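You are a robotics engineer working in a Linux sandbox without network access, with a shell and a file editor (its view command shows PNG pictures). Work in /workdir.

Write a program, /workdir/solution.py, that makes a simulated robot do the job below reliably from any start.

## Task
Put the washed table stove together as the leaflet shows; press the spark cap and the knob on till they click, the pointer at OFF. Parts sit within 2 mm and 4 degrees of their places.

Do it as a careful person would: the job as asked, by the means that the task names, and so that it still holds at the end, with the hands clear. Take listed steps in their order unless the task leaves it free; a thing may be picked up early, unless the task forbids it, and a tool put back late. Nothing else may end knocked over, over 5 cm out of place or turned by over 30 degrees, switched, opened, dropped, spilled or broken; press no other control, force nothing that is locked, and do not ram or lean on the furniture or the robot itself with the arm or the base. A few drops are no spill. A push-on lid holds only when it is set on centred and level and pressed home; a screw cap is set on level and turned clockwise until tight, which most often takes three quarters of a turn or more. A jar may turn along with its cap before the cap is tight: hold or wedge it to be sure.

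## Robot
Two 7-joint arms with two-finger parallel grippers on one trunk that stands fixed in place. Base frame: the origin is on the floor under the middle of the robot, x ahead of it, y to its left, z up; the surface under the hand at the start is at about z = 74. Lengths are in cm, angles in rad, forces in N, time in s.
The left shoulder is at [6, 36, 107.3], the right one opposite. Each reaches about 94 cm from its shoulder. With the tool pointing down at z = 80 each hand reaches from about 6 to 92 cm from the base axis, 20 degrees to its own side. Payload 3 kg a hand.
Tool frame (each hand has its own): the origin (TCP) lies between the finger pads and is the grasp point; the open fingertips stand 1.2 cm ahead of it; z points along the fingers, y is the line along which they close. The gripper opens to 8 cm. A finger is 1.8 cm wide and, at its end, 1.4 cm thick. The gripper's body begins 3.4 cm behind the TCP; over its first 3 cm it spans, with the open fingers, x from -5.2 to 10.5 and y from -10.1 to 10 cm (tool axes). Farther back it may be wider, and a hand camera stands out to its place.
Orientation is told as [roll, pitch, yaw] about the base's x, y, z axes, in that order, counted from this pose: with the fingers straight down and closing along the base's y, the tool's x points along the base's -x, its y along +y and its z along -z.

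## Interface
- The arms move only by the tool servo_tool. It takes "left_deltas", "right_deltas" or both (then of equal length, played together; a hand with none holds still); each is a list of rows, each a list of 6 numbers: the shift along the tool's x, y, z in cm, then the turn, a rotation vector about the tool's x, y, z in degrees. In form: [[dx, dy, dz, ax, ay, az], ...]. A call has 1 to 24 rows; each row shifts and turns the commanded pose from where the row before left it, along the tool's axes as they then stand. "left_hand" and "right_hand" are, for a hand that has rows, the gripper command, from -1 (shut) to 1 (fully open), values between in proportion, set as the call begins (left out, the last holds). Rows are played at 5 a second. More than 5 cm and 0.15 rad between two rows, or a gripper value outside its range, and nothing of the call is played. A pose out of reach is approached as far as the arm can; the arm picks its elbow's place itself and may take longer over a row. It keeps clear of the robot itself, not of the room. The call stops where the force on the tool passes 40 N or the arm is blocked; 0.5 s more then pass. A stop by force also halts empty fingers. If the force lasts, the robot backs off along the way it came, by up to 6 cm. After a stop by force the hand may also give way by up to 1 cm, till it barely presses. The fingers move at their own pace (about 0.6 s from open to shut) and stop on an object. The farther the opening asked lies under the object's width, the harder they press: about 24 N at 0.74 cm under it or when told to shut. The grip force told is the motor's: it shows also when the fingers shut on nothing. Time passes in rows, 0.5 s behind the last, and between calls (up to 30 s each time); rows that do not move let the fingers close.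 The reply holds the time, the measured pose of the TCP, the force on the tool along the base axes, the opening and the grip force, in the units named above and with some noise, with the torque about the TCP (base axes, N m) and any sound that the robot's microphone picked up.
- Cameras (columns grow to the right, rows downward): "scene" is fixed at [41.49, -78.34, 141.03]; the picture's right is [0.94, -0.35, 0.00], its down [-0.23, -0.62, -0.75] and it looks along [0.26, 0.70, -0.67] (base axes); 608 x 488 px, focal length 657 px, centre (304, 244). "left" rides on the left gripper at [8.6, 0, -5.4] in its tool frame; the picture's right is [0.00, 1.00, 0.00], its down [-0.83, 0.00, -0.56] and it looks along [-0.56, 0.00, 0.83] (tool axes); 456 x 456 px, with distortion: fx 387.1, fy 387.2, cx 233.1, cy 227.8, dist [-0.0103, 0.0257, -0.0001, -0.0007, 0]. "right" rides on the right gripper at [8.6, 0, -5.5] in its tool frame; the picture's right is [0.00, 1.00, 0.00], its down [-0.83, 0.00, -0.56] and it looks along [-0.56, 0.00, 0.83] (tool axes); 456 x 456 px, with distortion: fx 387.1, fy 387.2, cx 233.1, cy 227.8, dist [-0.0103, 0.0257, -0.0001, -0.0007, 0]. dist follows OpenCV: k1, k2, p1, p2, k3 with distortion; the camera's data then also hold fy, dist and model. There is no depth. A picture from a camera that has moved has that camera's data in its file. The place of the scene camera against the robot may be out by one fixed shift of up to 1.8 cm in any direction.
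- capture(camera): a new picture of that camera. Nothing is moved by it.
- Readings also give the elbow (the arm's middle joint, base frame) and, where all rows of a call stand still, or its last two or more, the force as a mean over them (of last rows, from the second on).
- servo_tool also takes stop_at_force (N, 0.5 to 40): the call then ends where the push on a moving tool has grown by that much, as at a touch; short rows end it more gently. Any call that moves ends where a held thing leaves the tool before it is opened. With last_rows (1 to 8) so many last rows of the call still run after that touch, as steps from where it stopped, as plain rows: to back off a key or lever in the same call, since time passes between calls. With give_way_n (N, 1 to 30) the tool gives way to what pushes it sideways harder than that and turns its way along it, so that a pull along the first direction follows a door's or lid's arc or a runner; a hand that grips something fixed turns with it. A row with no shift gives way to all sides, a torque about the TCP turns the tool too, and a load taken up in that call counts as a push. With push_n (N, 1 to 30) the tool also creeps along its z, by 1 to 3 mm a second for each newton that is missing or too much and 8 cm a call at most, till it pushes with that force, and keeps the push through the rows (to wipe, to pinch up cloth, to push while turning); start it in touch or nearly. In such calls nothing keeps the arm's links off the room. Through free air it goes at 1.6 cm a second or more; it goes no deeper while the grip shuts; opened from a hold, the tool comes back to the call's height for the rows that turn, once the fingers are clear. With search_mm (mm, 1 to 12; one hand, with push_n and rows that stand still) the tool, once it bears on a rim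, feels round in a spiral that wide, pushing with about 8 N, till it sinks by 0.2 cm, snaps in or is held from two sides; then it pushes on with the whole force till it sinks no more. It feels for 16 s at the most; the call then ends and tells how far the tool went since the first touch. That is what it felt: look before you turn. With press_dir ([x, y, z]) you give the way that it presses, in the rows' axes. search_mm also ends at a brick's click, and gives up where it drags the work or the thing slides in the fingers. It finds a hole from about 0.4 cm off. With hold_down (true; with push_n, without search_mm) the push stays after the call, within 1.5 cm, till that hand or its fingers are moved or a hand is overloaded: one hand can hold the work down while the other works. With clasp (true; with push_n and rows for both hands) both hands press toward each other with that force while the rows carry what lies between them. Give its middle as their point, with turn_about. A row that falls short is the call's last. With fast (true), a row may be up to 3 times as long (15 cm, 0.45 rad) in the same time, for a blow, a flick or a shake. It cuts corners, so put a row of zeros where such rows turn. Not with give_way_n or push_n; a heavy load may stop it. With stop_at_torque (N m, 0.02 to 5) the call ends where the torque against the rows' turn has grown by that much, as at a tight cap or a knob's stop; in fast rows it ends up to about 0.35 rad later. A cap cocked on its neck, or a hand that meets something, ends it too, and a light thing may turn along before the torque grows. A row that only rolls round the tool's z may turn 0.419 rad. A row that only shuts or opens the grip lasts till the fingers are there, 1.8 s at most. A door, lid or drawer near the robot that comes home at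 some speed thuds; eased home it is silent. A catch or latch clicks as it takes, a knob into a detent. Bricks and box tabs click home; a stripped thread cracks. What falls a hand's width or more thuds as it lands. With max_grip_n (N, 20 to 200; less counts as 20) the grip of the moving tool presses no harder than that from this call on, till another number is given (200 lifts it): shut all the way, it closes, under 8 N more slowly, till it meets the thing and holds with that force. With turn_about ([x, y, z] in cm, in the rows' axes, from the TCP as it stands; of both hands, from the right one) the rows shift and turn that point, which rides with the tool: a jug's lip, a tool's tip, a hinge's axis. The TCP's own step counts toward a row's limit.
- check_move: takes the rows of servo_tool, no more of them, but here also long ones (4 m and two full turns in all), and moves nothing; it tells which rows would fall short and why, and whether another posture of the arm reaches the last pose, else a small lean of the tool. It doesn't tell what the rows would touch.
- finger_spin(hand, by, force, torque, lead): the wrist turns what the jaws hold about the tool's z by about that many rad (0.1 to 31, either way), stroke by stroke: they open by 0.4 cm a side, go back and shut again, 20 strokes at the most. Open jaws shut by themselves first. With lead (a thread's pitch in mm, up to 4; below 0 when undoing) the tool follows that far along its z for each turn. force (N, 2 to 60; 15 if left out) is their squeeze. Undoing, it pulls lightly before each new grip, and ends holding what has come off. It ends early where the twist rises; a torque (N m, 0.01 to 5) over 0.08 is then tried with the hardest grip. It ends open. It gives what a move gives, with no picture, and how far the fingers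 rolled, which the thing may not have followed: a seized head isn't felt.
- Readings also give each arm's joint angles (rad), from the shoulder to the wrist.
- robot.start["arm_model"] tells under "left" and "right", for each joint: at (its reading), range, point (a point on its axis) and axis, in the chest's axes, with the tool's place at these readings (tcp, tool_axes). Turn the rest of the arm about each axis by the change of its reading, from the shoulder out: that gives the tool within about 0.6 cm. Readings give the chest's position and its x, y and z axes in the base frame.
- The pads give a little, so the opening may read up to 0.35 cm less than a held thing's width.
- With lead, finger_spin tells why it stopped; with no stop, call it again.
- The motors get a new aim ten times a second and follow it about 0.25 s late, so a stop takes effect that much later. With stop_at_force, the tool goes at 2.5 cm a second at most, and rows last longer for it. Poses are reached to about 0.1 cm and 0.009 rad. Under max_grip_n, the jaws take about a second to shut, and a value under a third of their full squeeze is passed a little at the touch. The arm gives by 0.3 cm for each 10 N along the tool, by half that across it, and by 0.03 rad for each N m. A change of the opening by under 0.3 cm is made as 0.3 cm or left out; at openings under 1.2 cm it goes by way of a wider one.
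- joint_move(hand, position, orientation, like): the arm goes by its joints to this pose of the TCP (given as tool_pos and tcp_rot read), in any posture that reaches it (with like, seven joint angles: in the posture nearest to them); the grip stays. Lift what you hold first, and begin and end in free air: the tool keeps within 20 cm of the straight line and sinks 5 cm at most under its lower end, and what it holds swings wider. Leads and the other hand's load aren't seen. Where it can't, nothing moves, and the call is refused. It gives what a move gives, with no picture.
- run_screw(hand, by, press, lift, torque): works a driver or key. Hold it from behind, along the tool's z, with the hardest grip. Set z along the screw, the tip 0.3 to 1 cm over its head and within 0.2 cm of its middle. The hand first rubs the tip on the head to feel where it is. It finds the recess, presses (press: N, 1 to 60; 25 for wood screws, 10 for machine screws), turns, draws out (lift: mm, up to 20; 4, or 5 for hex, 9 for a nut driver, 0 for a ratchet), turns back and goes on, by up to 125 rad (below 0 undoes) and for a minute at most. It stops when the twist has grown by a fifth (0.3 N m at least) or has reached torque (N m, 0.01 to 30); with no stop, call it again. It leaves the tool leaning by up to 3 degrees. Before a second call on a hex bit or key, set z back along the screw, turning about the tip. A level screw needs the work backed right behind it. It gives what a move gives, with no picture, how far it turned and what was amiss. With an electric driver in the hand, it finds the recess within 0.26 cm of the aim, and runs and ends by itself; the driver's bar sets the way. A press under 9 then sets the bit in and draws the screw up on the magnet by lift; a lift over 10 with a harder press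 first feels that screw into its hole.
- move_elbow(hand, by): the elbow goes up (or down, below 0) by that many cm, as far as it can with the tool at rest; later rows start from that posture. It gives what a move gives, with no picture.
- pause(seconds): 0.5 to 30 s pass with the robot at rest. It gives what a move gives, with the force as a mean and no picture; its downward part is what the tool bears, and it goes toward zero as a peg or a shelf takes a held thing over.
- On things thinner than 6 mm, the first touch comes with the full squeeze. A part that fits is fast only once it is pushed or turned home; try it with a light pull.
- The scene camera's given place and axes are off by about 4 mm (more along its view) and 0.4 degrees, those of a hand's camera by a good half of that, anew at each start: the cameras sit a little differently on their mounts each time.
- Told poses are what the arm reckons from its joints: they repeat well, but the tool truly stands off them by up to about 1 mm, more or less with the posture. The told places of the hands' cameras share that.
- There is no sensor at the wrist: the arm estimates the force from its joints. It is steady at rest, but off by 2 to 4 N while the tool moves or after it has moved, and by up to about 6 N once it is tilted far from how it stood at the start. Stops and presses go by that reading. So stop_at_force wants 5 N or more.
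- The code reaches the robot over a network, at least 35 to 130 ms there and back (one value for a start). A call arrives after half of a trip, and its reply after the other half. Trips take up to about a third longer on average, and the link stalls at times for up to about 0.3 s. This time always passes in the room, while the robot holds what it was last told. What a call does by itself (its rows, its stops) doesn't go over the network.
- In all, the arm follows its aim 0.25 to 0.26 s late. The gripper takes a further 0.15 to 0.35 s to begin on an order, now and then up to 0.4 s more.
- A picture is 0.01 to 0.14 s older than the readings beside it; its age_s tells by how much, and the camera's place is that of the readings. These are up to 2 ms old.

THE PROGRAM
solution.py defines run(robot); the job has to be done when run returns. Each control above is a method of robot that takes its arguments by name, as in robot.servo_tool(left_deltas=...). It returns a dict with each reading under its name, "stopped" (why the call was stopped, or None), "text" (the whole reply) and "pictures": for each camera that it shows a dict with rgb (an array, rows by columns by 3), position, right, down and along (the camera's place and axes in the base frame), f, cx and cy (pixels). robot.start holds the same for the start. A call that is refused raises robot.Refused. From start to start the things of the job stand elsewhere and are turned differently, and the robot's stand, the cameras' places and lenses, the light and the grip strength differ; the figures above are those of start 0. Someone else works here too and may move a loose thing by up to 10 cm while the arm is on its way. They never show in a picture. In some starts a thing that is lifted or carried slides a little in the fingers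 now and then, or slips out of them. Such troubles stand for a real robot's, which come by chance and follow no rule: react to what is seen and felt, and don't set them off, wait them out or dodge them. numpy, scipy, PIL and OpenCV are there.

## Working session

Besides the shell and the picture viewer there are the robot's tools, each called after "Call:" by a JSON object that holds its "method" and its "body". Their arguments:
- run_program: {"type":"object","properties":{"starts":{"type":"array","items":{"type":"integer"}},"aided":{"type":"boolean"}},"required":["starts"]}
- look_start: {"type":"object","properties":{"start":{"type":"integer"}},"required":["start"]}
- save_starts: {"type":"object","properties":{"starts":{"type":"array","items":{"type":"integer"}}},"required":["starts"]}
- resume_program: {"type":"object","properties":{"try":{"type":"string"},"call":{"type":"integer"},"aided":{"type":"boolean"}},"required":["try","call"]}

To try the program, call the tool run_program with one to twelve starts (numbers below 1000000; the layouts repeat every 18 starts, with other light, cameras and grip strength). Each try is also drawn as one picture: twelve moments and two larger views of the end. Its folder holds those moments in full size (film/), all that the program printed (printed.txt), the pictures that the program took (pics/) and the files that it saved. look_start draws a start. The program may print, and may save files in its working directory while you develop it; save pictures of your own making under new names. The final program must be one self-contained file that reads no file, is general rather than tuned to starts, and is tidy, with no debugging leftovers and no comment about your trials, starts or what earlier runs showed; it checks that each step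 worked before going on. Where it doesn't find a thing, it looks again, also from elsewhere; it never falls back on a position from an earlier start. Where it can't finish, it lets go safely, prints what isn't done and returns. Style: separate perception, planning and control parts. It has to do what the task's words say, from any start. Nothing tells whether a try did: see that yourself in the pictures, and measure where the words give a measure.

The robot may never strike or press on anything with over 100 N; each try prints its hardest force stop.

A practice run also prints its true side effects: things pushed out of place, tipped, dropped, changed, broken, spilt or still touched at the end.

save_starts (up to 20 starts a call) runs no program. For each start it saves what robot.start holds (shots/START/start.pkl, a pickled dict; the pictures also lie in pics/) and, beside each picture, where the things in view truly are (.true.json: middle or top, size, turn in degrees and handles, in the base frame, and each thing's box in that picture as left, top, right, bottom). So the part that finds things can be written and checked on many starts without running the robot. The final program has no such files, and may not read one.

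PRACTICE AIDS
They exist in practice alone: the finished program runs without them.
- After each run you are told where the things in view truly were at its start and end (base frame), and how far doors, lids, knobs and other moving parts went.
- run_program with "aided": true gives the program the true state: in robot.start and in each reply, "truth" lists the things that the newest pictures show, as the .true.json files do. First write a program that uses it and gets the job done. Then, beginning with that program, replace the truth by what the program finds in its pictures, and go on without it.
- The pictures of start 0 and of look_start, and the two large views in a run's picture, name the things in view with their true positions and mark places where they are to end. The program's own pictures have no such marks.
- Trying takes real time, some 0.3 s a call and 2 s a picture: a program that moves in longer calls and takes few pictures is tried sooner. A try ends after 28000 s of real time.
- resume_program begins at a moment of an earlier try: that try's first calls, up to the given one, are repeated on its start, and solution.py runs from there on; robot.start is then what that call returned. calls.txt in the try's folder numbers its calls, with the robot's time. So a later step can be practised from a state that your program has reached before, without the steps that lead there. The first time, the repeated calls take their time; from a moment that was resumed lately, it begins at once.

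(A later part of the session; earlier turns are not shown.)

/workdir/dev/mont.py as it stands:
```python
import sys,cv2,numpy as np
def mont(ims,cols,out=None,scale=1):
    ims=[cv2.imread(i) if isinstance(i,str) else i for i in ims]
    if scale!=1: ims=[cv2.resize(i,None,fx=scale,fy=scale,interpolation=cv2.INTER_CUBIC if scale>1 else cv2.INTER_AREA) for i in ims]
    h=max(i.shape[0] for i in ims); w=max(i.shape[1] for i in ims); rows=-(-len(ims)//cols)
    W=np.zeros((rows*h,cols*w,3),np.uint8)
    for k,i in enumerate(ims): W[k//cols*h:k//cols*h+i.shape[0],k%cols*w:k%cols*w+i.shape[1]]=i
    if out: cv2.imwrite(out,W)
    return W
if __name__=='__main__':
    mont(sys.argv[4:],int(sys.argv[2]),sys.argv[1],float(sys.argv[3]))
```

View /workdir/start0/pics/000_scene.png

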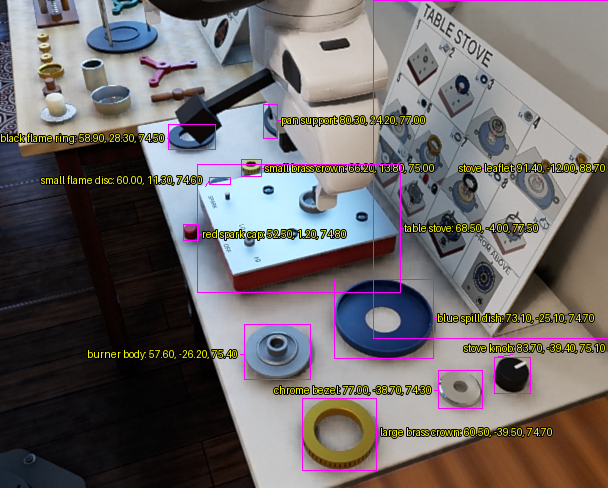

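```bash
cd /workdir; cat dev/e4.py | head -80; ls runs/007_start0 | head -30; cat dev/tab.py; python3 dev/tab.py
```

```text
def run(robot):
    b=Bot2(robot)
    def chord(h,name,r,ztip,tag,**kw):
        c,_=b.truth(name,h); R=down(0)
        b.via(h,[c[0]+2,c[1],84],R,grip=1); c,_=b.truth(name,h)
        d=np.sqrt(r*r-16); p=np.array([c[0]+d+0.9,c[1],74+ztip+1.2])
        b.go(h,[(p+[1,0,3],R)]); b.go(h,[(p+[1,0,0],R)],step=0.5,stop_at_force=8)
        p=p-[1.2,0,0]
        b.go(h,[(p,R)],step=0.15); b.show(h,'at'); b.shot(h,tag+'0'); b.truth(name,h)
        b.still(h,6,**kw); b.show(h,'grip'); b.shot(h,tag+'1'); b.truth(name,h)
        b.go(h,[(p+[0,0,8],R)],step=1); b.show(h,'lift'); b.shot(h,tag+'2'); b.truth(name,h)
        b.last=robot.pause(seconds=10); b.show(h,'wait'); b.shot(h,tag+'3'); b.truth(name,h)
        b.go(h,[(p+[0,0,0.2],R)],step=1); b.still(h,5,1); b.go(h,[(p+[1,0,0.2],R),(p+[1,0,10],R)]); b.truth(name,h)
    chord('right','large brass crown',4.2,0.3,'lc',grip=-1)
    chord('left','black flame ring',4.4,0.3,'rg',grip=-1)
    h='right'; p=b.aim[h][0].copy(); R=down(0); print('aim',p)
    for i in range(3): b.still(h,1); b.show(h,'still')
    for i in range(2): b.last=robot.pause(seconds=1); b.show(h,'pause')
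    for i in range(6): p=p+[0,0.03,0]; b.go(h,[(p,R)]); b.show(h,'y+.03')
    for i in range(4): p=p+[0,0,-0.3]; b.go(h,[(p,R)]); b.show(h,'z-.3')
    for i in range(4): p=p+[0,0,0.6*(-1)**i]; b.go(h,[(p,R)],step=0.1); b.show(h,'z+-.6')
body0.pkl
body0.png
body1.pkl
body1.png
body2.pkl
body2.png
body3.pkl
body3.png
body4.pkl
body4.png
bz0.pkl
bz0.png
bz1.pkl
bz1.png
bz2.pkl
bz2.png
bz3.pkl
bz3.png
bz4.pkl
bz4.png
calls.txt
cap0.pkl
cap0.png
cap1.pkl
cap1.png
cap2.pkl
cap2.png
cap3.pkl
cap3.png
cap4.pkl
import json,pickle,glob,sys
import numpy as np
T={}
for s in range(18):
    d={}
    for c in ['scene','left','right']:
        for t in json.load(open(f'shots/{s}/pics/000_{c}.true.json'))['things']:
            d[t['name']]=t
    T[s]=d
names=sorted({n for d in T.values() for n in d})
for n in names:
    print(n)
    for s in T:
        if n in T[s]:
            t=T[s][n]; print('  ',s,t['centre'],t['size'],t['yaw'],t['tilt'],t['foot_top_z'], {k:v for k,v in t.items() if k not in('name','centre','size','yaw','tilt','foot_top_z','box')})
for s in range(18):
    st=pickle.load(open(f'shots/{s}/start.pkl','rb'))
    print(s,st['left_tool_pos'],st['left_tcp_rot'],st['right_tool_pos'],st['right_tcp_rot'],st['pictures']['scene']['position'],st['pictures']['scene']['f'],st['pictures']['left']['f'],st['pictures']['left']['rgb'].shape)
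black flame ring
   0 [58.9, 28.3, 74.5] [8.8, 8.8, 1.1] -32.0 0 [74.0, 75.1] {}
   1 [50.6, 36.5, 74.5] [8.8, 8.8, 1.1] -34.0 0 [74.0, 75.1] {}
   2 [50.2, 28.3, 74.5] [8.8, 8.8, 1.1] -130.0 0 [74.0, 75.1] {}
   3 [66.8, 37.2, 74.5] [8.8, 8.8, 1.1] 8.0 0 [74.0, 75.1] {}
   4 [56.5, 28.5, 74.5] [8.8, 8.8, 1.1] 89.0 0 [74.0, 75.1] {}
   5 [47.5, 41.9, 74.5] [8.8, 8.8, 1.1] -173.0 0 [74.0, 75.1] {}
   6 [54.6, 28.7, 74.5] [8.8, 8.8, 1.1] -73.0 0 [74.0, 75.1] {}
   7 [56.0, 30.6, 74.5] [8.8, 8.8, 1.1] -167.0 0 [74.0, 75.1] {}
   8 [43.4, 56.4, 74.5] [8.8, 8.8, 1.1] -166.0 0 [74.0, 75.1] {}
   9 [59.0, 36.9, 74.5] [8.8, 8.8, 1.1] -135.0 0 [74.0, 75.1] {}
   10 [53.1, 47.5, 74.5] [8.8, 8.8, 1.1] -10.0 0 [74.0, 75.1] {}
   11 [59.8, 40.4, 74.5] [8.8, 8.8, 1.1] -20.0 0 [74.0, 75.1] {}
   12 [51.3, 43.5, 74.5] [8.8, 8.8, 1.1] 122.0 0 [74.0, 75.1] {}
   13 [50.5, 49.0, 74.5] [8.8, 8.8, 1.1] 24.0 0 [74.0, 75.1] {}
   14 [58.7, 36.7, 74.5] [8.8, 8.8, 1.1] -155.0 0 [74.0, 75.1] {}
   15 [58.1, 30.3, 74.5] [8.8, 8.8, 1.1] 76.0 0 [74.0, 75.1] {}
   16 [48.1, 37.8, 74.5] [8.8, 8.8, 1.1] -13.0 0 [74.0, 75.1] {}
   17 [67.9, 42.7, 74.5] [8.8, 8.8, 1.1] -25.0 0 [74.0, 75.1] {}
blue spill dish
   0 [73.1, -25.1, 74.7] [13.2, 13.2, 1.4] -96.0 0 [74.0, 75.4] {}
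   1 [65.4, -9.4, 74.7] [13.2, 13.2, 1.4] -96.0 0 [74.0, 75.4] {}
   2 [68.8, -24.5, 74.7] [13.2, 13.2, 1.4] -95.0 0 [74.0, 75.4] {}
   3 [74.3, -15.5, 74.7] [13.2, 13.2, 1.4] -87.0 0 [74.0, 75.4] {}
   4 [73.1, -19.9, 74.7] [13.2, 13.2, 1.4] -90.0 0 [74.0, 75.4] {}
   5 [62.7, -10.3, 74.7] [13.2, 13.2, 1.4] -89.0 0 [74.0, 75.4] {}
   6 [68.9, -20.8, 74.7] [13.2, 13.2, 1.4] -97.0 0 [74.0, 75.4] {}
   7 [74.8, -16.1, 74.7] [13.2, 13.2, 1.4] -91.0 0 [74.0, 75.4] {}
   8 [58.6, -3.0, 74.7] [13.2, 13.2, 1.4] -93.0 0 [74.0, 75.4] {}
   9 [68.8, -15.8, 74.7] [13.2, 13.2, 1.4] 173.0 0 [74.0, 75.4] {}
   10 [64.9, -8.9, 74.7] [13.2, 13.2, 1.4] -90.0 0 [74.0, 75.4] {}
   11 [73.8, -14.5, 74.7] [13.2, 13.2, 1.4] -86.0 0 [74.0, 75.4] {}
   12 [64.6, -8.5, 74.7] [13.2, 13.2, 1.4] -83.0 0 [74.0, 75.4] {}
   13 [65.1, -12.1, 74.7] [13.2, 13.2, 1.4] -91.0 0 [74.0, 75.4] {}
   14 [71.1, -16.6, 74.7] [13.2, 13.2, 1.4] -91.0 0 [74.0, 75.4] {}
   15 [69.1, -23.5, 74.7] [13.2, 13.2, 1.4] -87.0 0 [74.0, 75.4] {}
   16 [67.3, -16.9, 74.7] [13.2, 13.2, 1.4] -92.0 0 [74.0, 75.4] {}
   17 [73.5, -10.6, 74.7] [13.2, 13.2, 1.4] -89.0 0 [74.0, 75.4] {}
burner body
   0 [57.6, -26.2, 75.4] [8.4, 8.4, 2.9] -134.0 0 [74.0, 76.9] {}
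   1 [46.2, -7.7, 75.4] [8.4, 8.4, 2.9] -87.0 0 [74.0, 76.9] {}
   2 [52.8, -24.6, 75.4] [8.4, 8.4, 2.9] -177.0 0 [74.0, 76.9] {}
   3 [57.2, -12.7, 75.4] [8.4, 8.4, 2.9] -87.0 0 [74.0, 76.9] {}
   4 [57.1, -16.7, 75.4] [8.4, 8.4, 2.9] 157.0 0 [74.0, 76.9] {}
   5 [47.8, -10.9, 75.4] [8.4, 8.4, 2.9] -17.0 0 [74.0, 76.9] {}
   6 [54.6, -19.5, 75.4] [8.4, 8.4, 2.9] -68.0 0 [74.0, 76.9] {}
   7 [59.7, -15.2, 75.4] [8.4, 8.4, 2.9] 81.0 0 [74.0, 76.9] {}
   8 [44.4, -2.8, 75.4] [8.4, 8.4, 2.9] -85.0 0 [74.0, 76.9] {}
   9 [53.6, -12.4, 75.4] [8.4, 8.4, 2.9] -84.0 0 [74.0, 76.9] {}
   10 [44.1, -7.4, 75.4] [8.4, 8.4, 2.9] 47.0 0 [74.0, 76.9] {}
   11 [58.8, -12.0, 75.4] [8.4, 8.4, 2.9] 128.0 0 [74.0, 76.9] {}
   12 [49.3, -7.7, 75.4] [8.4, 8.4, 2.9] 174.0 0 [74.0, 76.9] {}
   13 [44.1, -9.7, 75.4] [8.4, 8.4, 2.9] 116.0 0 [74.0, 76.9] {}
   14 [51.4, -10.6, 75.4] [8.4, 8.4, 2.9] -87.0 0 [74.0, 76.9] {}
   15 [51.7, -21.4, 75.4] [8.4, 8.4, 2.9] -94.0 0 [74.0, 76.9] {}
   16 [52.0, -12.3, 75.4] [8.4, 8.4, 2.9] -166.0 0 [74.0, 76.9] {}
   17 [57.5, -6.4, 75.4] [8.4, 8.4, 2.9] -82.0 0 [74.0, 76.9] {}
chrome bezel
   0 [77.0, -38.7, 74.3] [5.2, 5.2, 0.7] -82.0 0 [74.0, 74.7] {}
   1 [48.2, -18.1, 74.3] [5.2, 5.2, 0.7] 88.0 0 [74.0, 74.7] {}
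   2 [81.4, -40.7, 74.3] [5.2, 5.2, 0.7] 92.0 0 [74.0, 74.7] {}
   3 [82.3, -29.1, 74.3] [5.2, 5.2, 0.7] -29.0 0 [74.0, 74.7] {}
   4 [72.0, -39.5, 74.3] [5.2, 5.2, 0.7] -84.0 0 [74.0, 74.7] {}
   5 [58.7, -23.5, 74.3] [5.2, 5.2, 0.7] -109.0 0 [74.0, 74.7] {}
   6 [63.2, -39.5, 74.3] [5.2, 5.2, 0.7] -144.0 0 [74.0, 74.7] {}
   7 [67.8, -31.3, 74.3] [5.2, 5.2, 0.7] 105.0 0 [74.0, 74.7] {}
   8 [40.8, -12.5, 74.3] [5.2, 5.2, 0.7] 151.0 0 [74.0, 74.7] {}
   9 [66.4, -29.8, 74.3] [5.2, 5.2, 0.7] -1.0 0 [74.0, 74.7] {}
   10 [64.3, -24.6, 74.3] [5.2, 5.2, 0.7] -91.0 0 [74.0, 74.7] {}
   11 [76.7, -32.4, 74.3] [5.2, 5.2, 0.7] -36.0 0 [74.0, 74.7] {}
   12 [56.7, -22.2, 74.3] [5.2, 5.2, 0.7] -80.0 0 [74.0, 74.7] {}
   13 [58.6, -24.7, 74.3] [5.2, 5.2, 0.7] -91.0 0 [74.0, 74.7] {}
   14 [56.5, -34.9, 74.3] [5.2, 5.2, 0.7] -118.0 0 [74.0, 74.7] {}
   15 [67.2, -36.2, 74.3] [5.2, 5.2, 0.7] 168.0 0 [74.0, 74.7] {}
   16 [70.0, -33.1, 74.3] [5.2, 5.2, 0.7] -28.0 0 [74.0, 74.7] {}
   17 [67.4, -22.9, 74.3] [5.2, 5.2, 0.7] 102.0 0 [74.0, 74.7] {}
coconut cham-cham
   4 [61.8, -57.2, 75.5] [4.6, 2.4, 2.0] -180.0 0 [74.5, 76.5] {}
   5 [51.8, -47.2, 75.5] [4.6, 2.4, 2.0] -180.0 0 [74.5, 76.5] {}
   6 [56.8, -57.3, 75.5] [4.6, 2.4, 2.0] -180.0 0 [74.5, 76.5] {}
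   8 [46.8, -42.2, 75.5] [4.6, 2.4, 2.0] -180.0 0 [74.5, 76.5] {}
   10 [51.8, -52.7, 75.5] [4.6, 2.4, 2.0] -180.0 0 [74.5, 76.5] {}
   12 [51.8, -47.2, 75.5] [4.6, 2.4, 2.0] -180.0 0 [74.5, 76.5] {}
   15 [56.8, -67.7, 75.5] [4.6, 2.4, 2.0] -180.0 0 [74.5, 76.5] {}
   17 [61.8, -52.7, 75.5] [4.6, 2.4, 2.0] -180.0 0 [74.5, 76.5] {}
dough roll
   11 [36.3, 55.3, 76.4] [3.4, 3.3, 3.8] -90.0 0 [74.5, 78.3] {}
large brass crown
   0 [60.5, -39.5, 74.7] [8.4, 8.4, 1.5] 108.0 0 [74.0, 75.5] {}
   1 [47.5, -27.9, 74.7] [8.4, 8.4, 1.5] -67.0 0 [74.0, 75.5] {}
   2 [54.7, -38.7, 74.7] [8.4, 8.4, 1.5] 96.0 0 [74.0, 75.5] {}
   3 [55.4, -23.2, 74.7] [8.4, 8.4, 1.5] -88.0 0 [74.0, 75.5] {}
   4 [58.6, -32.1, 74.7] [8.4, 8.4, 1.5] 151.0 0 [74.0, 75.5] {}
   5 [47.5, -24.4, 74.7] [8.4, 8.4, 1.5] -124.0 0 [74.0, 75.5] {}
   6 [52.6, -32.6, 74.7] [8.4, 8.4, 1.5] -69.0 0 [74.0, 75.5] {}
   7 [57.5, -28.1, 74.7] [8.4, 8.4, 1.5] 76.0 0 [74.0, 75.5] {}
   8 [40.4, -23.0, 74.7] [8.4, 8.4, 1.5] -68.0 0 [74.0, 75.5] {}
   9 [51.4, -24.7, 74.7] [8.4, 8.4, 1.5] 130.0 0 [74.0, 75.5] {}
   10 [49.7, -22.1, 74.7] [8.4, 8.4, 1.5] 31.0 0 [74.0, 75.5] {}
   11 [61.1, -28.4, 74.7] [8.4, 8.4, 1.5] 86.0 0 [74.0, 75.5] {}
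   12 [47.1, -23.5, 74.7] [8.4, 8.4, 1.5] 84.0 0 [74.0, 75.5] {}
   13 [48.2, -22.6, 74.7] [8.4, 8.4, 1.5] -167.0 0 [74.0, 75.5] {}
   14 [51.1, -23.7, 74.7] [8.4, 8.4, 1.5] 110.0 0 [74.0, 75.5] {}
   15 [54.4, -39.2, 74.7] [8.4, 8.4, 1.5] -141.0 0 [74.0, 75.5] {}
   16 [52.5, -26.8, 74.7] [8.4, 8.4, 1.5] 78.0 0 [74.0, 75.5] {}
   17 [54.8, -20.0, 74.7] [8.4, 8.4, 1.5] 145.0 0 [74.0, 75.5] {}
pan support
   0 [80.3, 24.2, 77.0] [16.4, 16.4, 6.1] 87.0 0 [74.0, 80.1] {}
   1 [73.9, 36.3, 77.0] [16.4, 16.4, 6.1] 9.0 0 [74.0, 80.1] {}
   2 [68.9, 28.7, 77.0] [16.4, 16.4, 6.1] -20.0 0 [74.0, 80.1] {}
   3 [86.4, 32.2, 77.0] [16.4, 16.4, 6.1] -166.0 0 [74.0, 80.1] {}
   4 [74.9, 23.4, 77.0] [16.4, 16.4, 6.1] -90.0 0 [74.0, 80.1] {}
   5 [70.3, 38.2, 77.0] [16.4, 16.4, 6.1] -95.0 0 [74.0, 80.1] {}
   6 [73.2, 26.7, 77.0] [16.4, 16.4, 6.1] -14.0 0 [74.0, 80.1] {}
   7 [83.4, 32.8, 77.0] [16.4, 16.4, 6.1] 155.0 0 [74.0, 80.1] {}
   8 [56.6, 38.8, 77.0] [16.4, 16.4, 6.1] -85.0 0 [74.0, 80.1] {}
   9 [76.6, 31.9, 77.0] [16.4, 16.4, 6.1] 11.0 0 [74.0, 80.1] {}
   10 [60.4, 32.2, 77.0] [16.4, 16.4, 6.1] 2.0 0 [74.0, 80.1] {}
   11 [78.9, 31.4, 77.0] [16.4, 16.4, 6.1] 84.0 0 [74.0, 80.1] {}
   12 [74.4, 46.0, 77.0] [16.4, 16.4, 6.1] -123.0 0 [74.0, 80.1] {}
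   13 [69.8, 39.2, 77.0] [16.4, 16.4, 6.1] 34.0 0 [74.0, 80.1] {}
   14 [81.1, 31.8, 77.0] [16.4, 16.4, 6.1] 80.0 0 [74.0, 80.1] {}
   15 [77.6, 22.6, 77.0] [16.4, 16.4, 6.1] -146.0 0 [74.0, 80.1] {}
   16 [76.8, 36.5, 77.0] [16.4, 16.4, 6.1] -140.0 0 [74.0, 80.1] {}
   17 [85.9, 35.6, 77.0] [16.4, 16.4, 6.1] 3.0 0 [74.0, 80.1] {}
press handle
   1 [49.8, 59.3, 74.8] [11.0, 2.4, 1.7] -180.0 0 [74.0, 75.7] {}
   4 [59.8, 49.3, 74.8] [11.0, 2.4, 1.7] -180.0 0 [74.0, 75.7] {}
   5 [49.8, 59.3, 74.8] [11.0, 2.4, 1.7] -180.0 0 [74.0, 75.7] {}
   6 [54.8, 49.3, 74.8] [11.0, 2.4, 1.7] -180.0 0 [74.0, 75.7] {}
   8 [44.8, 64.3, 74.8] [11.0, 2.4, 1.7] -180.0 0 [74.0, 75.7] {}
   9 [54.8, 54.3, 74.8] [11.0, 2.4, 1.7] -180.0 0 [74.0, 75.7] {}
   11 [59.8, 54.3, 74.8] [11.0, 2.4, 1.7] -180.0 0 [74.0, 75.7] {}
   12 [49.8, 59.3, 74.8] [11.0, 2.4, 1.7] -180.0 0 [74.0, 75.7] {}
   14 [54.8, 54.3, 74.8] [11.0, 2.4, 1.7] -180.0 0 [74.0, 75.7] {}
   16 [54.8, 54.3, 74.8] [11.0, 2.4, 1.7] -180.0 0 [74.0, 75.7] {}
red spark cap
   0 [52.5, 1.2, 74.8] [2.2, 2.2, 1.6] 92.0 0 [74.0, 75.6] {}
   1 [51.4, 25.4, 74.8] [2.2, 2.2, 1.6] -157.0 0 [74.0, 75.6] {}
   2 [46.4, 4.3, 74.8] [2.2, 2.2, 1.6] -104.0 0 [74.0, 75.6] {}
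   3 [63.0, 24.5, 74.8] [2.2, 2.2, 1.6] -99.0 0 [74.0, 75.6] {}
   4 [76.3, 34.9, 74.8] [2.2, 2.2, 1.6] -112.0 0 [74.0, 75.6] {}
   5 [58.4, 43.4, 74.8] [2.2, 2.2, 1.6] -33.0 0 [74.0, 75.6] {}
   6 [46.6, 0.6, 74.8] [2.2, 2.2, 1.6] 19.0 0 [74.0, 75.6] {}
   7 [56.2, 21.5, 74.8] [2.2, 2.2, 1.6] 92.0 0 [74.0, 75.6] {}
   8 [63.6, 51.8, 74.8] [2.2, 2.2, 1.6] -173.0 0 [74.0, 75.6] {}
   9 [47.3, 35.3, 74.8] [2.2, 2.2, 1.6] -111.0 0 [74.0, 75.6] {}
   10 [49.1, 39.1, 74.8] [2.2, 2.2, 1.6] -85.0 0 [74.0, 75.6] {}
   11 [60.7, 22.4, 74.8] [2.2, 2.2, 1.6] 148.0 0 [74.0, 75.6] {}
   13 [47.7, 39.7, 74.8] [2.2, 2.2, 1.6] -69.0 0 [74.0, 75.6] {}
   14 [57.9, 22.3, 74.8] [2.2, 2.2, 1.6] -26.0 0 [74.0, 75.6] {}
   15 [55.9, 21.7, 74.8] [2.2, 2.2, 1.6] -90.0 0 [74.0, 75.6] {}
   16 [46.7, 10.8, 74.8] [2.2, 2.2, 1.6] -51.0 0 [74.0, 75.6] {}
   17 [64.0, 28.1, 74.8] [2.2, 2.2, 1.6] -146.0 0 [74.0, 75.6] {}
small brass crown
   0 [66.2, 13.8, 75.0] [3.3, 3.3, 2.0] -85.0 0 [74.0, 76.0] {}
   1 [45.1, 25.3, 75.0] [3.3, 3.3, 2.0] -92.0 0 [74.0, 76.0] {}
   2 [63.7, 11.3, 75.0] [3.3, 3.3, 2.0] 64.0 0 [74.0, 76.0] {}
   3 [70.1, 23.6, 75.0] [3.3, 3.3, 2.0] 74.0 0 [74.0, 76.0] {}
   4 [60.2, 37.1, 75.0] [3.3, 3.3, 2.0] 60.0 0 [74.0, 76.0] {}
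   5 [52.1, 31.5, 75.0] [3.3, 3.3, 2.0] 126.0 0 [74.0, 76.0] {}
   6 [56.8, 18.5, 75.0] [3.3, 3.3, 2.0] -86.0 0 [74.0, 76.0] {}
   7 [65.7, 26.9, 75.0] [3.3, 3.3, 2.0] -97.0 0 [74.0, 76.0] {}
   8 [69.6, 37.8, 75.0] [3.3, 3.3, 2.0] -21.0 0 [74.0, 76.0] {}
   9 [55.5, 24.0, 75.0] [3.3, 3.3, 2.0] -161.0 0 [74.0, 76.0] {}
   10 [45.7, 31.9, 75.0] [3.3, 3.3, 2.0] 83.0 0 [74.0, 76.0] {}
   11 [65.2, 30.3, 75.0] [3.3, 3.3, 2.0] 155.0 0 [74.0, 76.0] {}
   12 [54.4, 25.8, 75.0] [3.3, 3.3, 2.0] 12.0 0 [74.0, 76.0] {}
   13 [47.6, 34.6, 75.0] [3.3, 3.3, 2.0] -90.0 0 [74.0, 76.0] {}
   14 [54.7, 27.4, 75.0] [3.3, 3.3, 2.0] -88.0 0 [74.0, 76.0] {}
   15 [62.1, 17.9, 75.0] [3.3, 3.3, 2.0] -87.0 0 [74.0, 76.0] {}
   16 [71.1, 20.9, 75.0] [3.3, 3.3, 2.0] -60.0 0 [74.0, 76.0] {}
   17 [70.0, 26.3, 75.0] [3.3, 3.3, 2.0] 116.0 0 [74.0, 76.0] {}
small flame disc
   0 [60.0, 11.3, 74.6] [3.8, 3.8, 1.2] 5.0 0 [74.0, 75.2] {}
   1 [59.5, 47.1, 74.6] [3.8, 3.8, 1.2] 96.0 0 [74.0, 75.2] {}
   2 [52.8, 12.2, 74.6] [3.8, 3.8, 1.2] -124.0 0 [74.0, 75.2] {}
   3 [57.6, 21.7, 74.6] [3.8, 3.8, 1.2] -76.0 0 [74.0, 75.2] {}
   4 [58.8, 15.9, 74.6] [3.8, 3.8, 1.2] -95.0 0 [74.0, 75.2] {}
   5 [46.0, 31.4, 74.6] [3.8, 3.8, 1.2] 101.0 0 [74.0, 75.2] {}
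   6 [50.2, 16.7, 74.6] [3.8, 3.8, 1.2] -138.0 0 [74.0, 75.2] {}
   7 [67.1, 42.5, 74.6] [3.8, 3.8, 1.2] 117.0 0 [74.0, 75.2] {}
   8 [40.7, 35.3, 74.6] [3.8, 3.8, 1.2] -124.0 0 [74.0, 75.2] {}
   9 [48.2, 21.1, 74.6] [3.8, 3.8, 1.2] -60.0 0 [74.0, 75.2] {}
   10 [43.1, 38.4, 74.6] [3.8, 3.8, 1.2] -156.0 0 [74.0, 75.2] {}
   11 [52.6, 21.6, 74.6] [3.8, 3.8, 1.2] -14.0 0 [74.0, 75.2] {}
   12 [60.4, 26.1, 74.6] [3.8, 3.8, 1.2] 156.0 0 [74.0, 75.2] {}
   13 [50.4, 28.8, 74.6] [3.8, 3.8, 1.2] -146.0 0 [74.0, 75.2] {}
   14 [66.3, 23.4, 74.6] [3.8, 3.8, 1.2] -101.0 0 [74.0, 75.2] {}
   15 [52.9, 12.9, 74.6] [3.8, 3.8, 1.2] -135.0 0 [74.0, 75.2] {}
   16 [52.9, 24.4, 74.6] [3.8, 3.8, 1.2] 25.0 0 [74.0, 75.2] {}
   17 [54.1, 33.1, 74.6] [3.8, 3.8, 1.2] -142.0 0 [74.0, 75.2] {}
steel katori bowl
   1 [37.8, -43.5, 75.4] [7.6, 7.4, 2.8] 90.0 0 [74.0, 76.8] {}
   3 [47.8, -48.5, 75.4] [7.6, 7.4, 2.8] 90.0 0 [74.0, 76.8] {}
   4 [47.8, -53.5, 75.4] [7.6, 7.4, 2.8] 90.0 0 [74.0, 76.8] {}
   5 [37.8, -43.5, 75.4] [7.6, 7.4, 2.8] 90.0 0 [74.0, 76.8] {}
   6 [42.8, -53.5, 75.4] [7.6, 7.4, 2.8] 90.0 0 [74.0, 76.8] {}
   7 [47.8, -48.5, 75.4] [7.6, 7.4, 2.8] 90.0 0 [74.0, 76.8] {}
   8 [32.8, -38.5, 75.4] [7.6, 7.4, 2.8] 90.0 0 [74.0, 76.8] {}
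   10 [37.8, -43.5, 75.4] [7.6, 7.4, 2.8] 90.0 0 [74.0, 76.8] {}
   14 [42.8, -48.5, 75.4] [7.6, 7.4, 2.8] 90.0 0 [74.0, 76.8] {}
   15 [42.8, -58.5, 75.4] [7.6, 7.4, 2.8] 90.0 0 [74.0, 76.8] {}
   16 [42.8, -48.5, 75.4] [7.6, 7.4, 2.8] 90.0 0 [74.0, 76.8] {}
   17 [47.8, -43.5, 75.4] [7.6, 7.4, 2.8] 90.0 0 [74.0, 76.8] {}
steel noodle bowl
   9 [41.8, 55.3, 75.4] [7.6, 7.4, 2.8] -90.0 0 [74.0, 76.8] {}
   11 [46.8, 55.3, 75.4] [7.6, 7.4, 2.8] -90.0 0 [74.0, 76.8] {}
   14 [41.8, 55.3, 75.4] [7.6, 7.4, 2.8] -90.0 0 [74.0, 76.8] {}
stove knob
   0 [83.7, -39.4, 75.1] [4.0, 4.0, 2.2] 99.0 0 [74.0, 76.2] {}
   1 [67.9, -22.8, 75.1] [4.0, 4.0, 2.2] 119.0 0 [74.0, 76.2] {}
   2 [73.0, -36.2, 75.1] [4.0, 4.0, 2.2] 12.0 0 [74.0, 76.2] {}
   3 [67.1, -32.4, 75.1] [4.0, 4.0, 2.2] 159.0 0 [74.0, 76.2] {}
   4 [81.8, -32.7, 75.1] [4.0, 4.0, 2.2] -34.0 0 [74.0, 76.2] {}
   5 [71.4, -22.2, 75.1] [4.0, 4.0, 2.2] -74.0 0 [74.0, 76.2] {}
   6 [73.7, -35.3, 75.1] [4.0, 4.0, 2.2] 82.0 0 [74.0, 76.2] {}
   7 [81.7, -29.2, 75.1] [4.0, 4.0, 2.2] 51.0 0 [74.0, 76.2] {}
   8 [61.3, -15.5, 75.1] [4.0, 4.0, 2.2] -85.0 0 [74.0, 76.2] {}
   9 [80.6, -29.0, 75.1] [4.0, 4.0, 2.2] 102.0 0 [74.0, 76.2] {}
   10 [71.4, -24.6, 75.1] [4.0, 4.0, 2.2] 47.0 0 [74.0, 76.2] {}
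   11 [93.6, -28.5, 75.1] [4.0, 4.0, 2.2] -112.0 0 [74.0, 76.2] {}
   12 [82.9, -24.5, 75.1] [4.0, 4.0, 2.2] -100.0 0 [74.0, 76.2] {}
   13 [80.1, -22.7, 75.1] [4.0, 4.0, 2.2] -133.0 0 [74.0, 76.2] {}
   14 [60.4, -25.4, 75.1] [4.0, 4.0, 2.2] 178.0 0 [74.0, 76.2] {}
   15 [75.2, -39.7, 75.1] [4.0, 4.0, 2.2] 25.0 0 [74.0, 76.2] {}
   16 [86.0, -29.1, 75.1] [4.0, 4.0, 2.2] -95.0 0 [74.0, 76.2] {}
   17 [83.6, -25.1, 75.1] [4.0, 4.0, 2.2] 176.0 0 [74.0, 76.2] {}
stove leaflet
   0 [91.4, -12.0, 88.7] [42.0, 12.6, 29.3] -90.0 0 [74.0, 103.3] {}
   1 [81.9, 0.5, 88.7] [42.0, 12.6, 29.3] -90.0 0 [74.0, 103.3] {}
   2 [85.5, -12.1, 88.7] [42.0, 12.6, 29.3] -88.0 0 [74.0, 103.3] {}
   3 [91.1, -2.1, 88.7] [42.0, 12.6, 29.3] -88.0 0 [74.0, 103.3] {}
   4 [91.8, -4.5, 88.7] [42.0, 12.6, 29.3] -89.0 0 [74.0, 103.3] {}
   5 [80.3, 4.7, 88.7] [42.0, 12.6, 29.3] -88.0 0 [74.0, 103.3] {}
   6 [85.0, -10.3, 88.7] [42.0, 12.6, 29.3] -89.0 0 [74.0, 103.3] {}
   7 [90.3, -3.0, 88.7] [42.0, 12.6, 29.3] -88.0 0 [74.0, 103.3] {}
   8 [76.4, 8.0, 88.7] [42.0, 12.6, 29.3] -90.0 0 [74.0, 103.3] {}
   9 [84.9, -0.3, 88.7] [42.0, 12.6, 29.3] -90.0 0 [74.0, 103.3] {}
   10 [81.4, 5.3, 88.7] [42.0, 12.6, 29.3] -89.0 0 [74.0, 103.3] {}
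   11 [90.5, -0.7, 88.7] [42.0, 12.6, 29.3] -91.0 0 [74.0, 103.3] {}
   12 [81.3, 3.7, 88.7] [42.0, 12.6, 29.3] -89.0 0 [74.0, 103.3] {}
   13 [80.7, 4.0, 88.7] [42.0, 12.6, 29.3] -92.0 0 [74.0, 103.3] {}
   15 [86.4, -12.0, 88.7] [42.0, 12.6, 29.3] -90.0 0 [74.0, 103.3] {}
   17 [90.9, 2.4, 88.7] [42.0, 12.6, 29.3] -91.0 0 [74.0, 103.3] {}
sweets plate
   4 [61.8, -60.0, 74.8] [14.0, 14.0, 1.6] 90.0 0 [74.0, 75.6] {}
   5 [51.8, -50.0, 74.8] [14.0, 14.0, 1.6] 90.0 0 [74.0, 75.6] {}
   6 [56.8, -60.0, 74.8] [14.0, 14.0, 1.6] 90.0 0 [74.0, 75.6] {}
   8 [46.8, -45.0, 74.8] [14.0, 14.0, 1.6] 90.0 0 [74.0, 75.6] {}
   10 [51.8, -50.0, 74.8] [14.0, 14.0, 1.6] 90.0 0 [74.0, 75.6] {}
   11 [61.8, -55.0, 74.8] [14.0, 14.0, 1.6] 90.0 0 [74.0, 75.6] {}
   15 [56.8, -65.0, 74.8] [14.0, 14.0, 1.6] 90.0 0 [74.0, 75.6] {}
   17 [61.8, -50.0, 74.8] [14.0, 14.0, 1.6] 90.0 0 [74.0, 75.6] {}
table stove
   0 [68.5, -4.0, 77.5] [21.2, 26.6, 7.0] -90.0 0 [74.0, 81.0] {}
   1 [58.5, 11.0, 77.5] [21.2, 26.6, 7.0] -90.0 0 [74.0, 81.0] {}
   2 [63.5, -4.0, 77.5] [21.2, 26.6, 7.0] -90.0 0 [74.0, 81.0] {}
   3 [68.5, 6.0, 77.5] [21.2, 26.6, 7.0] -90.0 0 [74.0, 81.0] {}
   4 [68.5, 1.0, 77.5] [21.2, 26.6, 7.0] -90.0 0 [74.0, 81.0] {}
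   5 [58.5, 11.0, 77.5] [21.2, 26.6, 7.0] -90.0 0 [74.0, 81.0] {}
   6 [63.5, 1.0, 77.5] [21.2, 26.6, 7.0] -90.0 0 [74.0, 81.0] {}
   7 [68.5, 6.0, 77.5] [21.2, 26.6, 7.0] -90.0 0 [74.0, 81.0] {}
   8 [53.5, 16.0, 77.5] [21.2, 26.6, 7.0] -90.0 0 [74.0, 81.0] {}
   9 [63.5, 6.0, 77.5] [21.2, 26.6, 7.0] -90.0 0 [74.0, 81.0] {}
   10 [58.5, 11.0, 77.5] [21.2, 26.6, 7.0] -90.0 0 [74.0, 81.0] {}
   11 [68.5, 6.0, 77.5] [21.2, 26.6, 7.0] -90.0 0 [74.0, 81.0] {}
   12 [58.5, 11.0, 77.5] [21.2, 26.6, 7.0] -90.0 0 [74.0, 81.0] {}
   13 [58.5, 11.0, 77.5] [21.2, 26.6, 7.0] -90.0 0 [74.0, 81.0] {}
   14 [63.5, 6.0, 77.5] [21.2, 26.6, 7.0] -90.0 0 [74.0, 81.0] {}
   15 [63.5, -4.0, 77.5] [21.2, 26.6, 7.0] -90.0 0 [74.0, 81.0] {}
   16 [63.5, 6.0, 77.5] [21.2, 26.6, 7.0] -90.0 0 [74.0, 81.0] {}
   17 [68.5, 11.0, 77.5] [21.2, 26.6, 7.0] -90.0 0 [74.0, 81.0] {}
0 [52.62, 12.29, 106.92] [0.0, 0.0, 0.003] [59.39, -31.27, 106.83] [0.0, 0.002, 0.0] [ 41.49 -78.34 141.03] 656.7 387.1 (456, 456, 3)
1 [53.84, 29.5, 103.84] [0.0, 0.0, 0.0] [49.12, -19.85, 106.45] [0.0, 0.0, 0.002] [ 28.89   0.36 179.69] 481.3 387.1 (456, 456, 3)
2 [67.32, 10.77, 103.61] [0.0, 0.0, -0.002] [55.15, -28.55, 108.37] [0.0, 0.0, 0.0] [ 35.86 -81.01 143.3 ] 636.0 387.1 (456, 456, 3)
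3 [63.09, 18.99, 107.82] [0.0, 0.0, 0.0] [50.25, -17.83, 107.44] [0.0, 0.0, 0.0] [ 35.96  86.08 114.87] 575.7 387.1 (456, 456, 3)
4 [63.75, 16.45, 103.82] [0.0, 0.0, 0.002] [58.15, -29.42, 104.3] [0.0, 0.0, 0.002] [ 11.2   57.25 142.11] 666.4 387.1 (456, 456, 3)
5 [60.07, 32.9, 100.4] [0.0, 0.002, 0.0] [58.92, -24.13, 106.3] [0.0, 0.0, 0.002] [  7.42  66.02 142.9 ] 568.0 387.1 (456, 456, 3)
6 [48.33, 18.65, 101.5] [0.0, 0.0, 0.0] [57.52, -29.08, 101.75] [0.0, 0.002, -0.002] [ 18.62  58.79 193.35] 670.4 387.1 (456, 456, 3)
7 [54.86, 27.21, 109.23] [0.0, 0.0, 0.0] [63.4, -26.94, 110.58] [0.0, 0.0, 0.0] [ 30.86  -3.08 176.24] 538.9 387.1 (456, 456, 3)
8 [54.82, 36.81, 105.07] [0.0, 0.0, 0.0] [50.74, -10.66, 101.27] [-0.001, 0.002, 0.002] [ -2.8   94.04 112.2 ] 612.9 387.1 (456, 456, 3)
9 [50.56, 23.2, 100.28] [0.0, 0.0, 0.0] [48.58, -19.88, 110.71] [0.0, 0.0, -0.002] [ -0.38 -51.77 136.69] 647.0 387.1 (456, 456, 3)
10 [48.82, 19.98, 105.97] [-0.002, 0.0, 0.002] [55.78, -20.46, 102.01] [0.0, 0.0, 0.0] [ -5.46  74.67 138.51] 670.4 387.1 (456, 456, 3)
11 [57.03, 25.68, 100.78] [0.0, 0.0, 0.002] [64.22, -23.66, 104.62] [0.0, 0.001, 0.0] [ 24.69 -76.53 109.84] 559.6 387.1 (456, 456, 3)
12 [59.41, 29.38, 102.89] [0.0, 0.0, 0.0] [63.27, -19.2, 106.22] [0.0, 0.0, 0.002] [ 25.95  25.49 186.05] 498.6 387.1 (456, 456, 3)
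13 [51.5, 22.57, 109.82] [0.0, 0.0, 0.002] [51.66, -13.54, 103.71] [0.0, 0.0, 0.0] [  8.79 -54.77 194.97] 670.4 387.1 (456, 456, 3)
14 [47.19, 24.13, 105.45] [0.0, 0.002, 0.0] [48.72, -22.4, 108.97] [0.0, 0.0, 0.0] [ 28.68 102.06 157.79] 670.4 387.1 (456, 456, 3)
15 [52.31, 9.31, 105.28] [0.002, 0.0, 0.0] [61.29, -33.28, 102.91] [-0.002, 0.002, 0.0] [ 23.6   87.92 167.82] 670.4 387.1 (456, 456, 3)
16 [58.22, 28.7, 108.88] [0.0, 0.0, 0.0] [52.25, -24.07, 109.98] [0.0, 0.0, 0.002] [ 32.29  -1.29 183.07] 530.7 387.1 (456, 456, 3)
17 [51.81, 28.96, 103.48] [0.0, 0.0, 0.0] [63.3, -20.33, 101.95] [0.0, 0.0, 0.002] [ -5.83 137.43 175.54] 670.4 387.1 (456, 456, 3)
```

```bash
cd /workdir; python3 dev/mont.py dev/m1.png 5 0.66 $(for t in dish body sc disc lc; do for i in 0 1 2 3 4; do echo runs/007_start0/$t$i.png; done; done); python3 dev/mont.py dev/m2.png 5 0.66 $(for t in rg pan bz cap kb; do for i in 0 1 2 3 4; do echo runs/007_start0/$t$i.png; done; done); ls dev/e*.py; cat dev/e3.py
```

```text
dev/e1.py
dev/e2.py
dev/e3.py
dev/e4.py
dev/e5.py
dev/e6.py
dev/e7.py
def run(robot):
    b=Bot2(robot)
    def chord(h,name,r,half,ztip,tag,force):
        c,_=b.truth(name,h); R=down(0)
        b.via(h,[c[0]+2,c[1],84],R,grip=1); c,_=b.truth(name,h)
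        d=np.sqrt(r*r-half*half); p=np.array([c[0]+d+0.9,c[1],74+ztip+1.2])
        b.go(h,[(p+[1,0,3],R)]); b.go(h,[(p+[1,0,0],R)],step=0.5,stop_at_force=8); b.settle(h,p+[1,0,0],R,log=True); b.show(h,'behind')
        b.go(h,[(p,R)],step=0.3); b.show(h,'at'); b.shot(h,tag+'0'); b.truth(name,h)
        b.still(h,6,-1,max_grip_n=force); b.show(h,'grip'); b.shot(h,tag+'1'); b.truth(name,h)
        b.go(h,[(p+[0,0,8],R)],step=1); b.show(h,'lift'); b.shot(h,tag+'2'); b.truth(name,h)
        b.last=robot.pause(seconds=10); b.show(h,'wait'); b.shot(h,tag+'3'); b.truth(name,h)
        b.go(h,[(p+[0,0,0.2],R)],step=1); b.still(h,5,1); b.go(h,[(p+[1,0,0.2],R),(p+[1,0,10],R)]); b.truth(name,h)
    chord('right','large brass crown',4.2,3.92,0.3,'lc',30)
    chord('left','black flame ring',4.4,3.92,0.3,'rg',30)
    chord('left','black flame ring',4.4,3.92,0.3,'rh',70)
```

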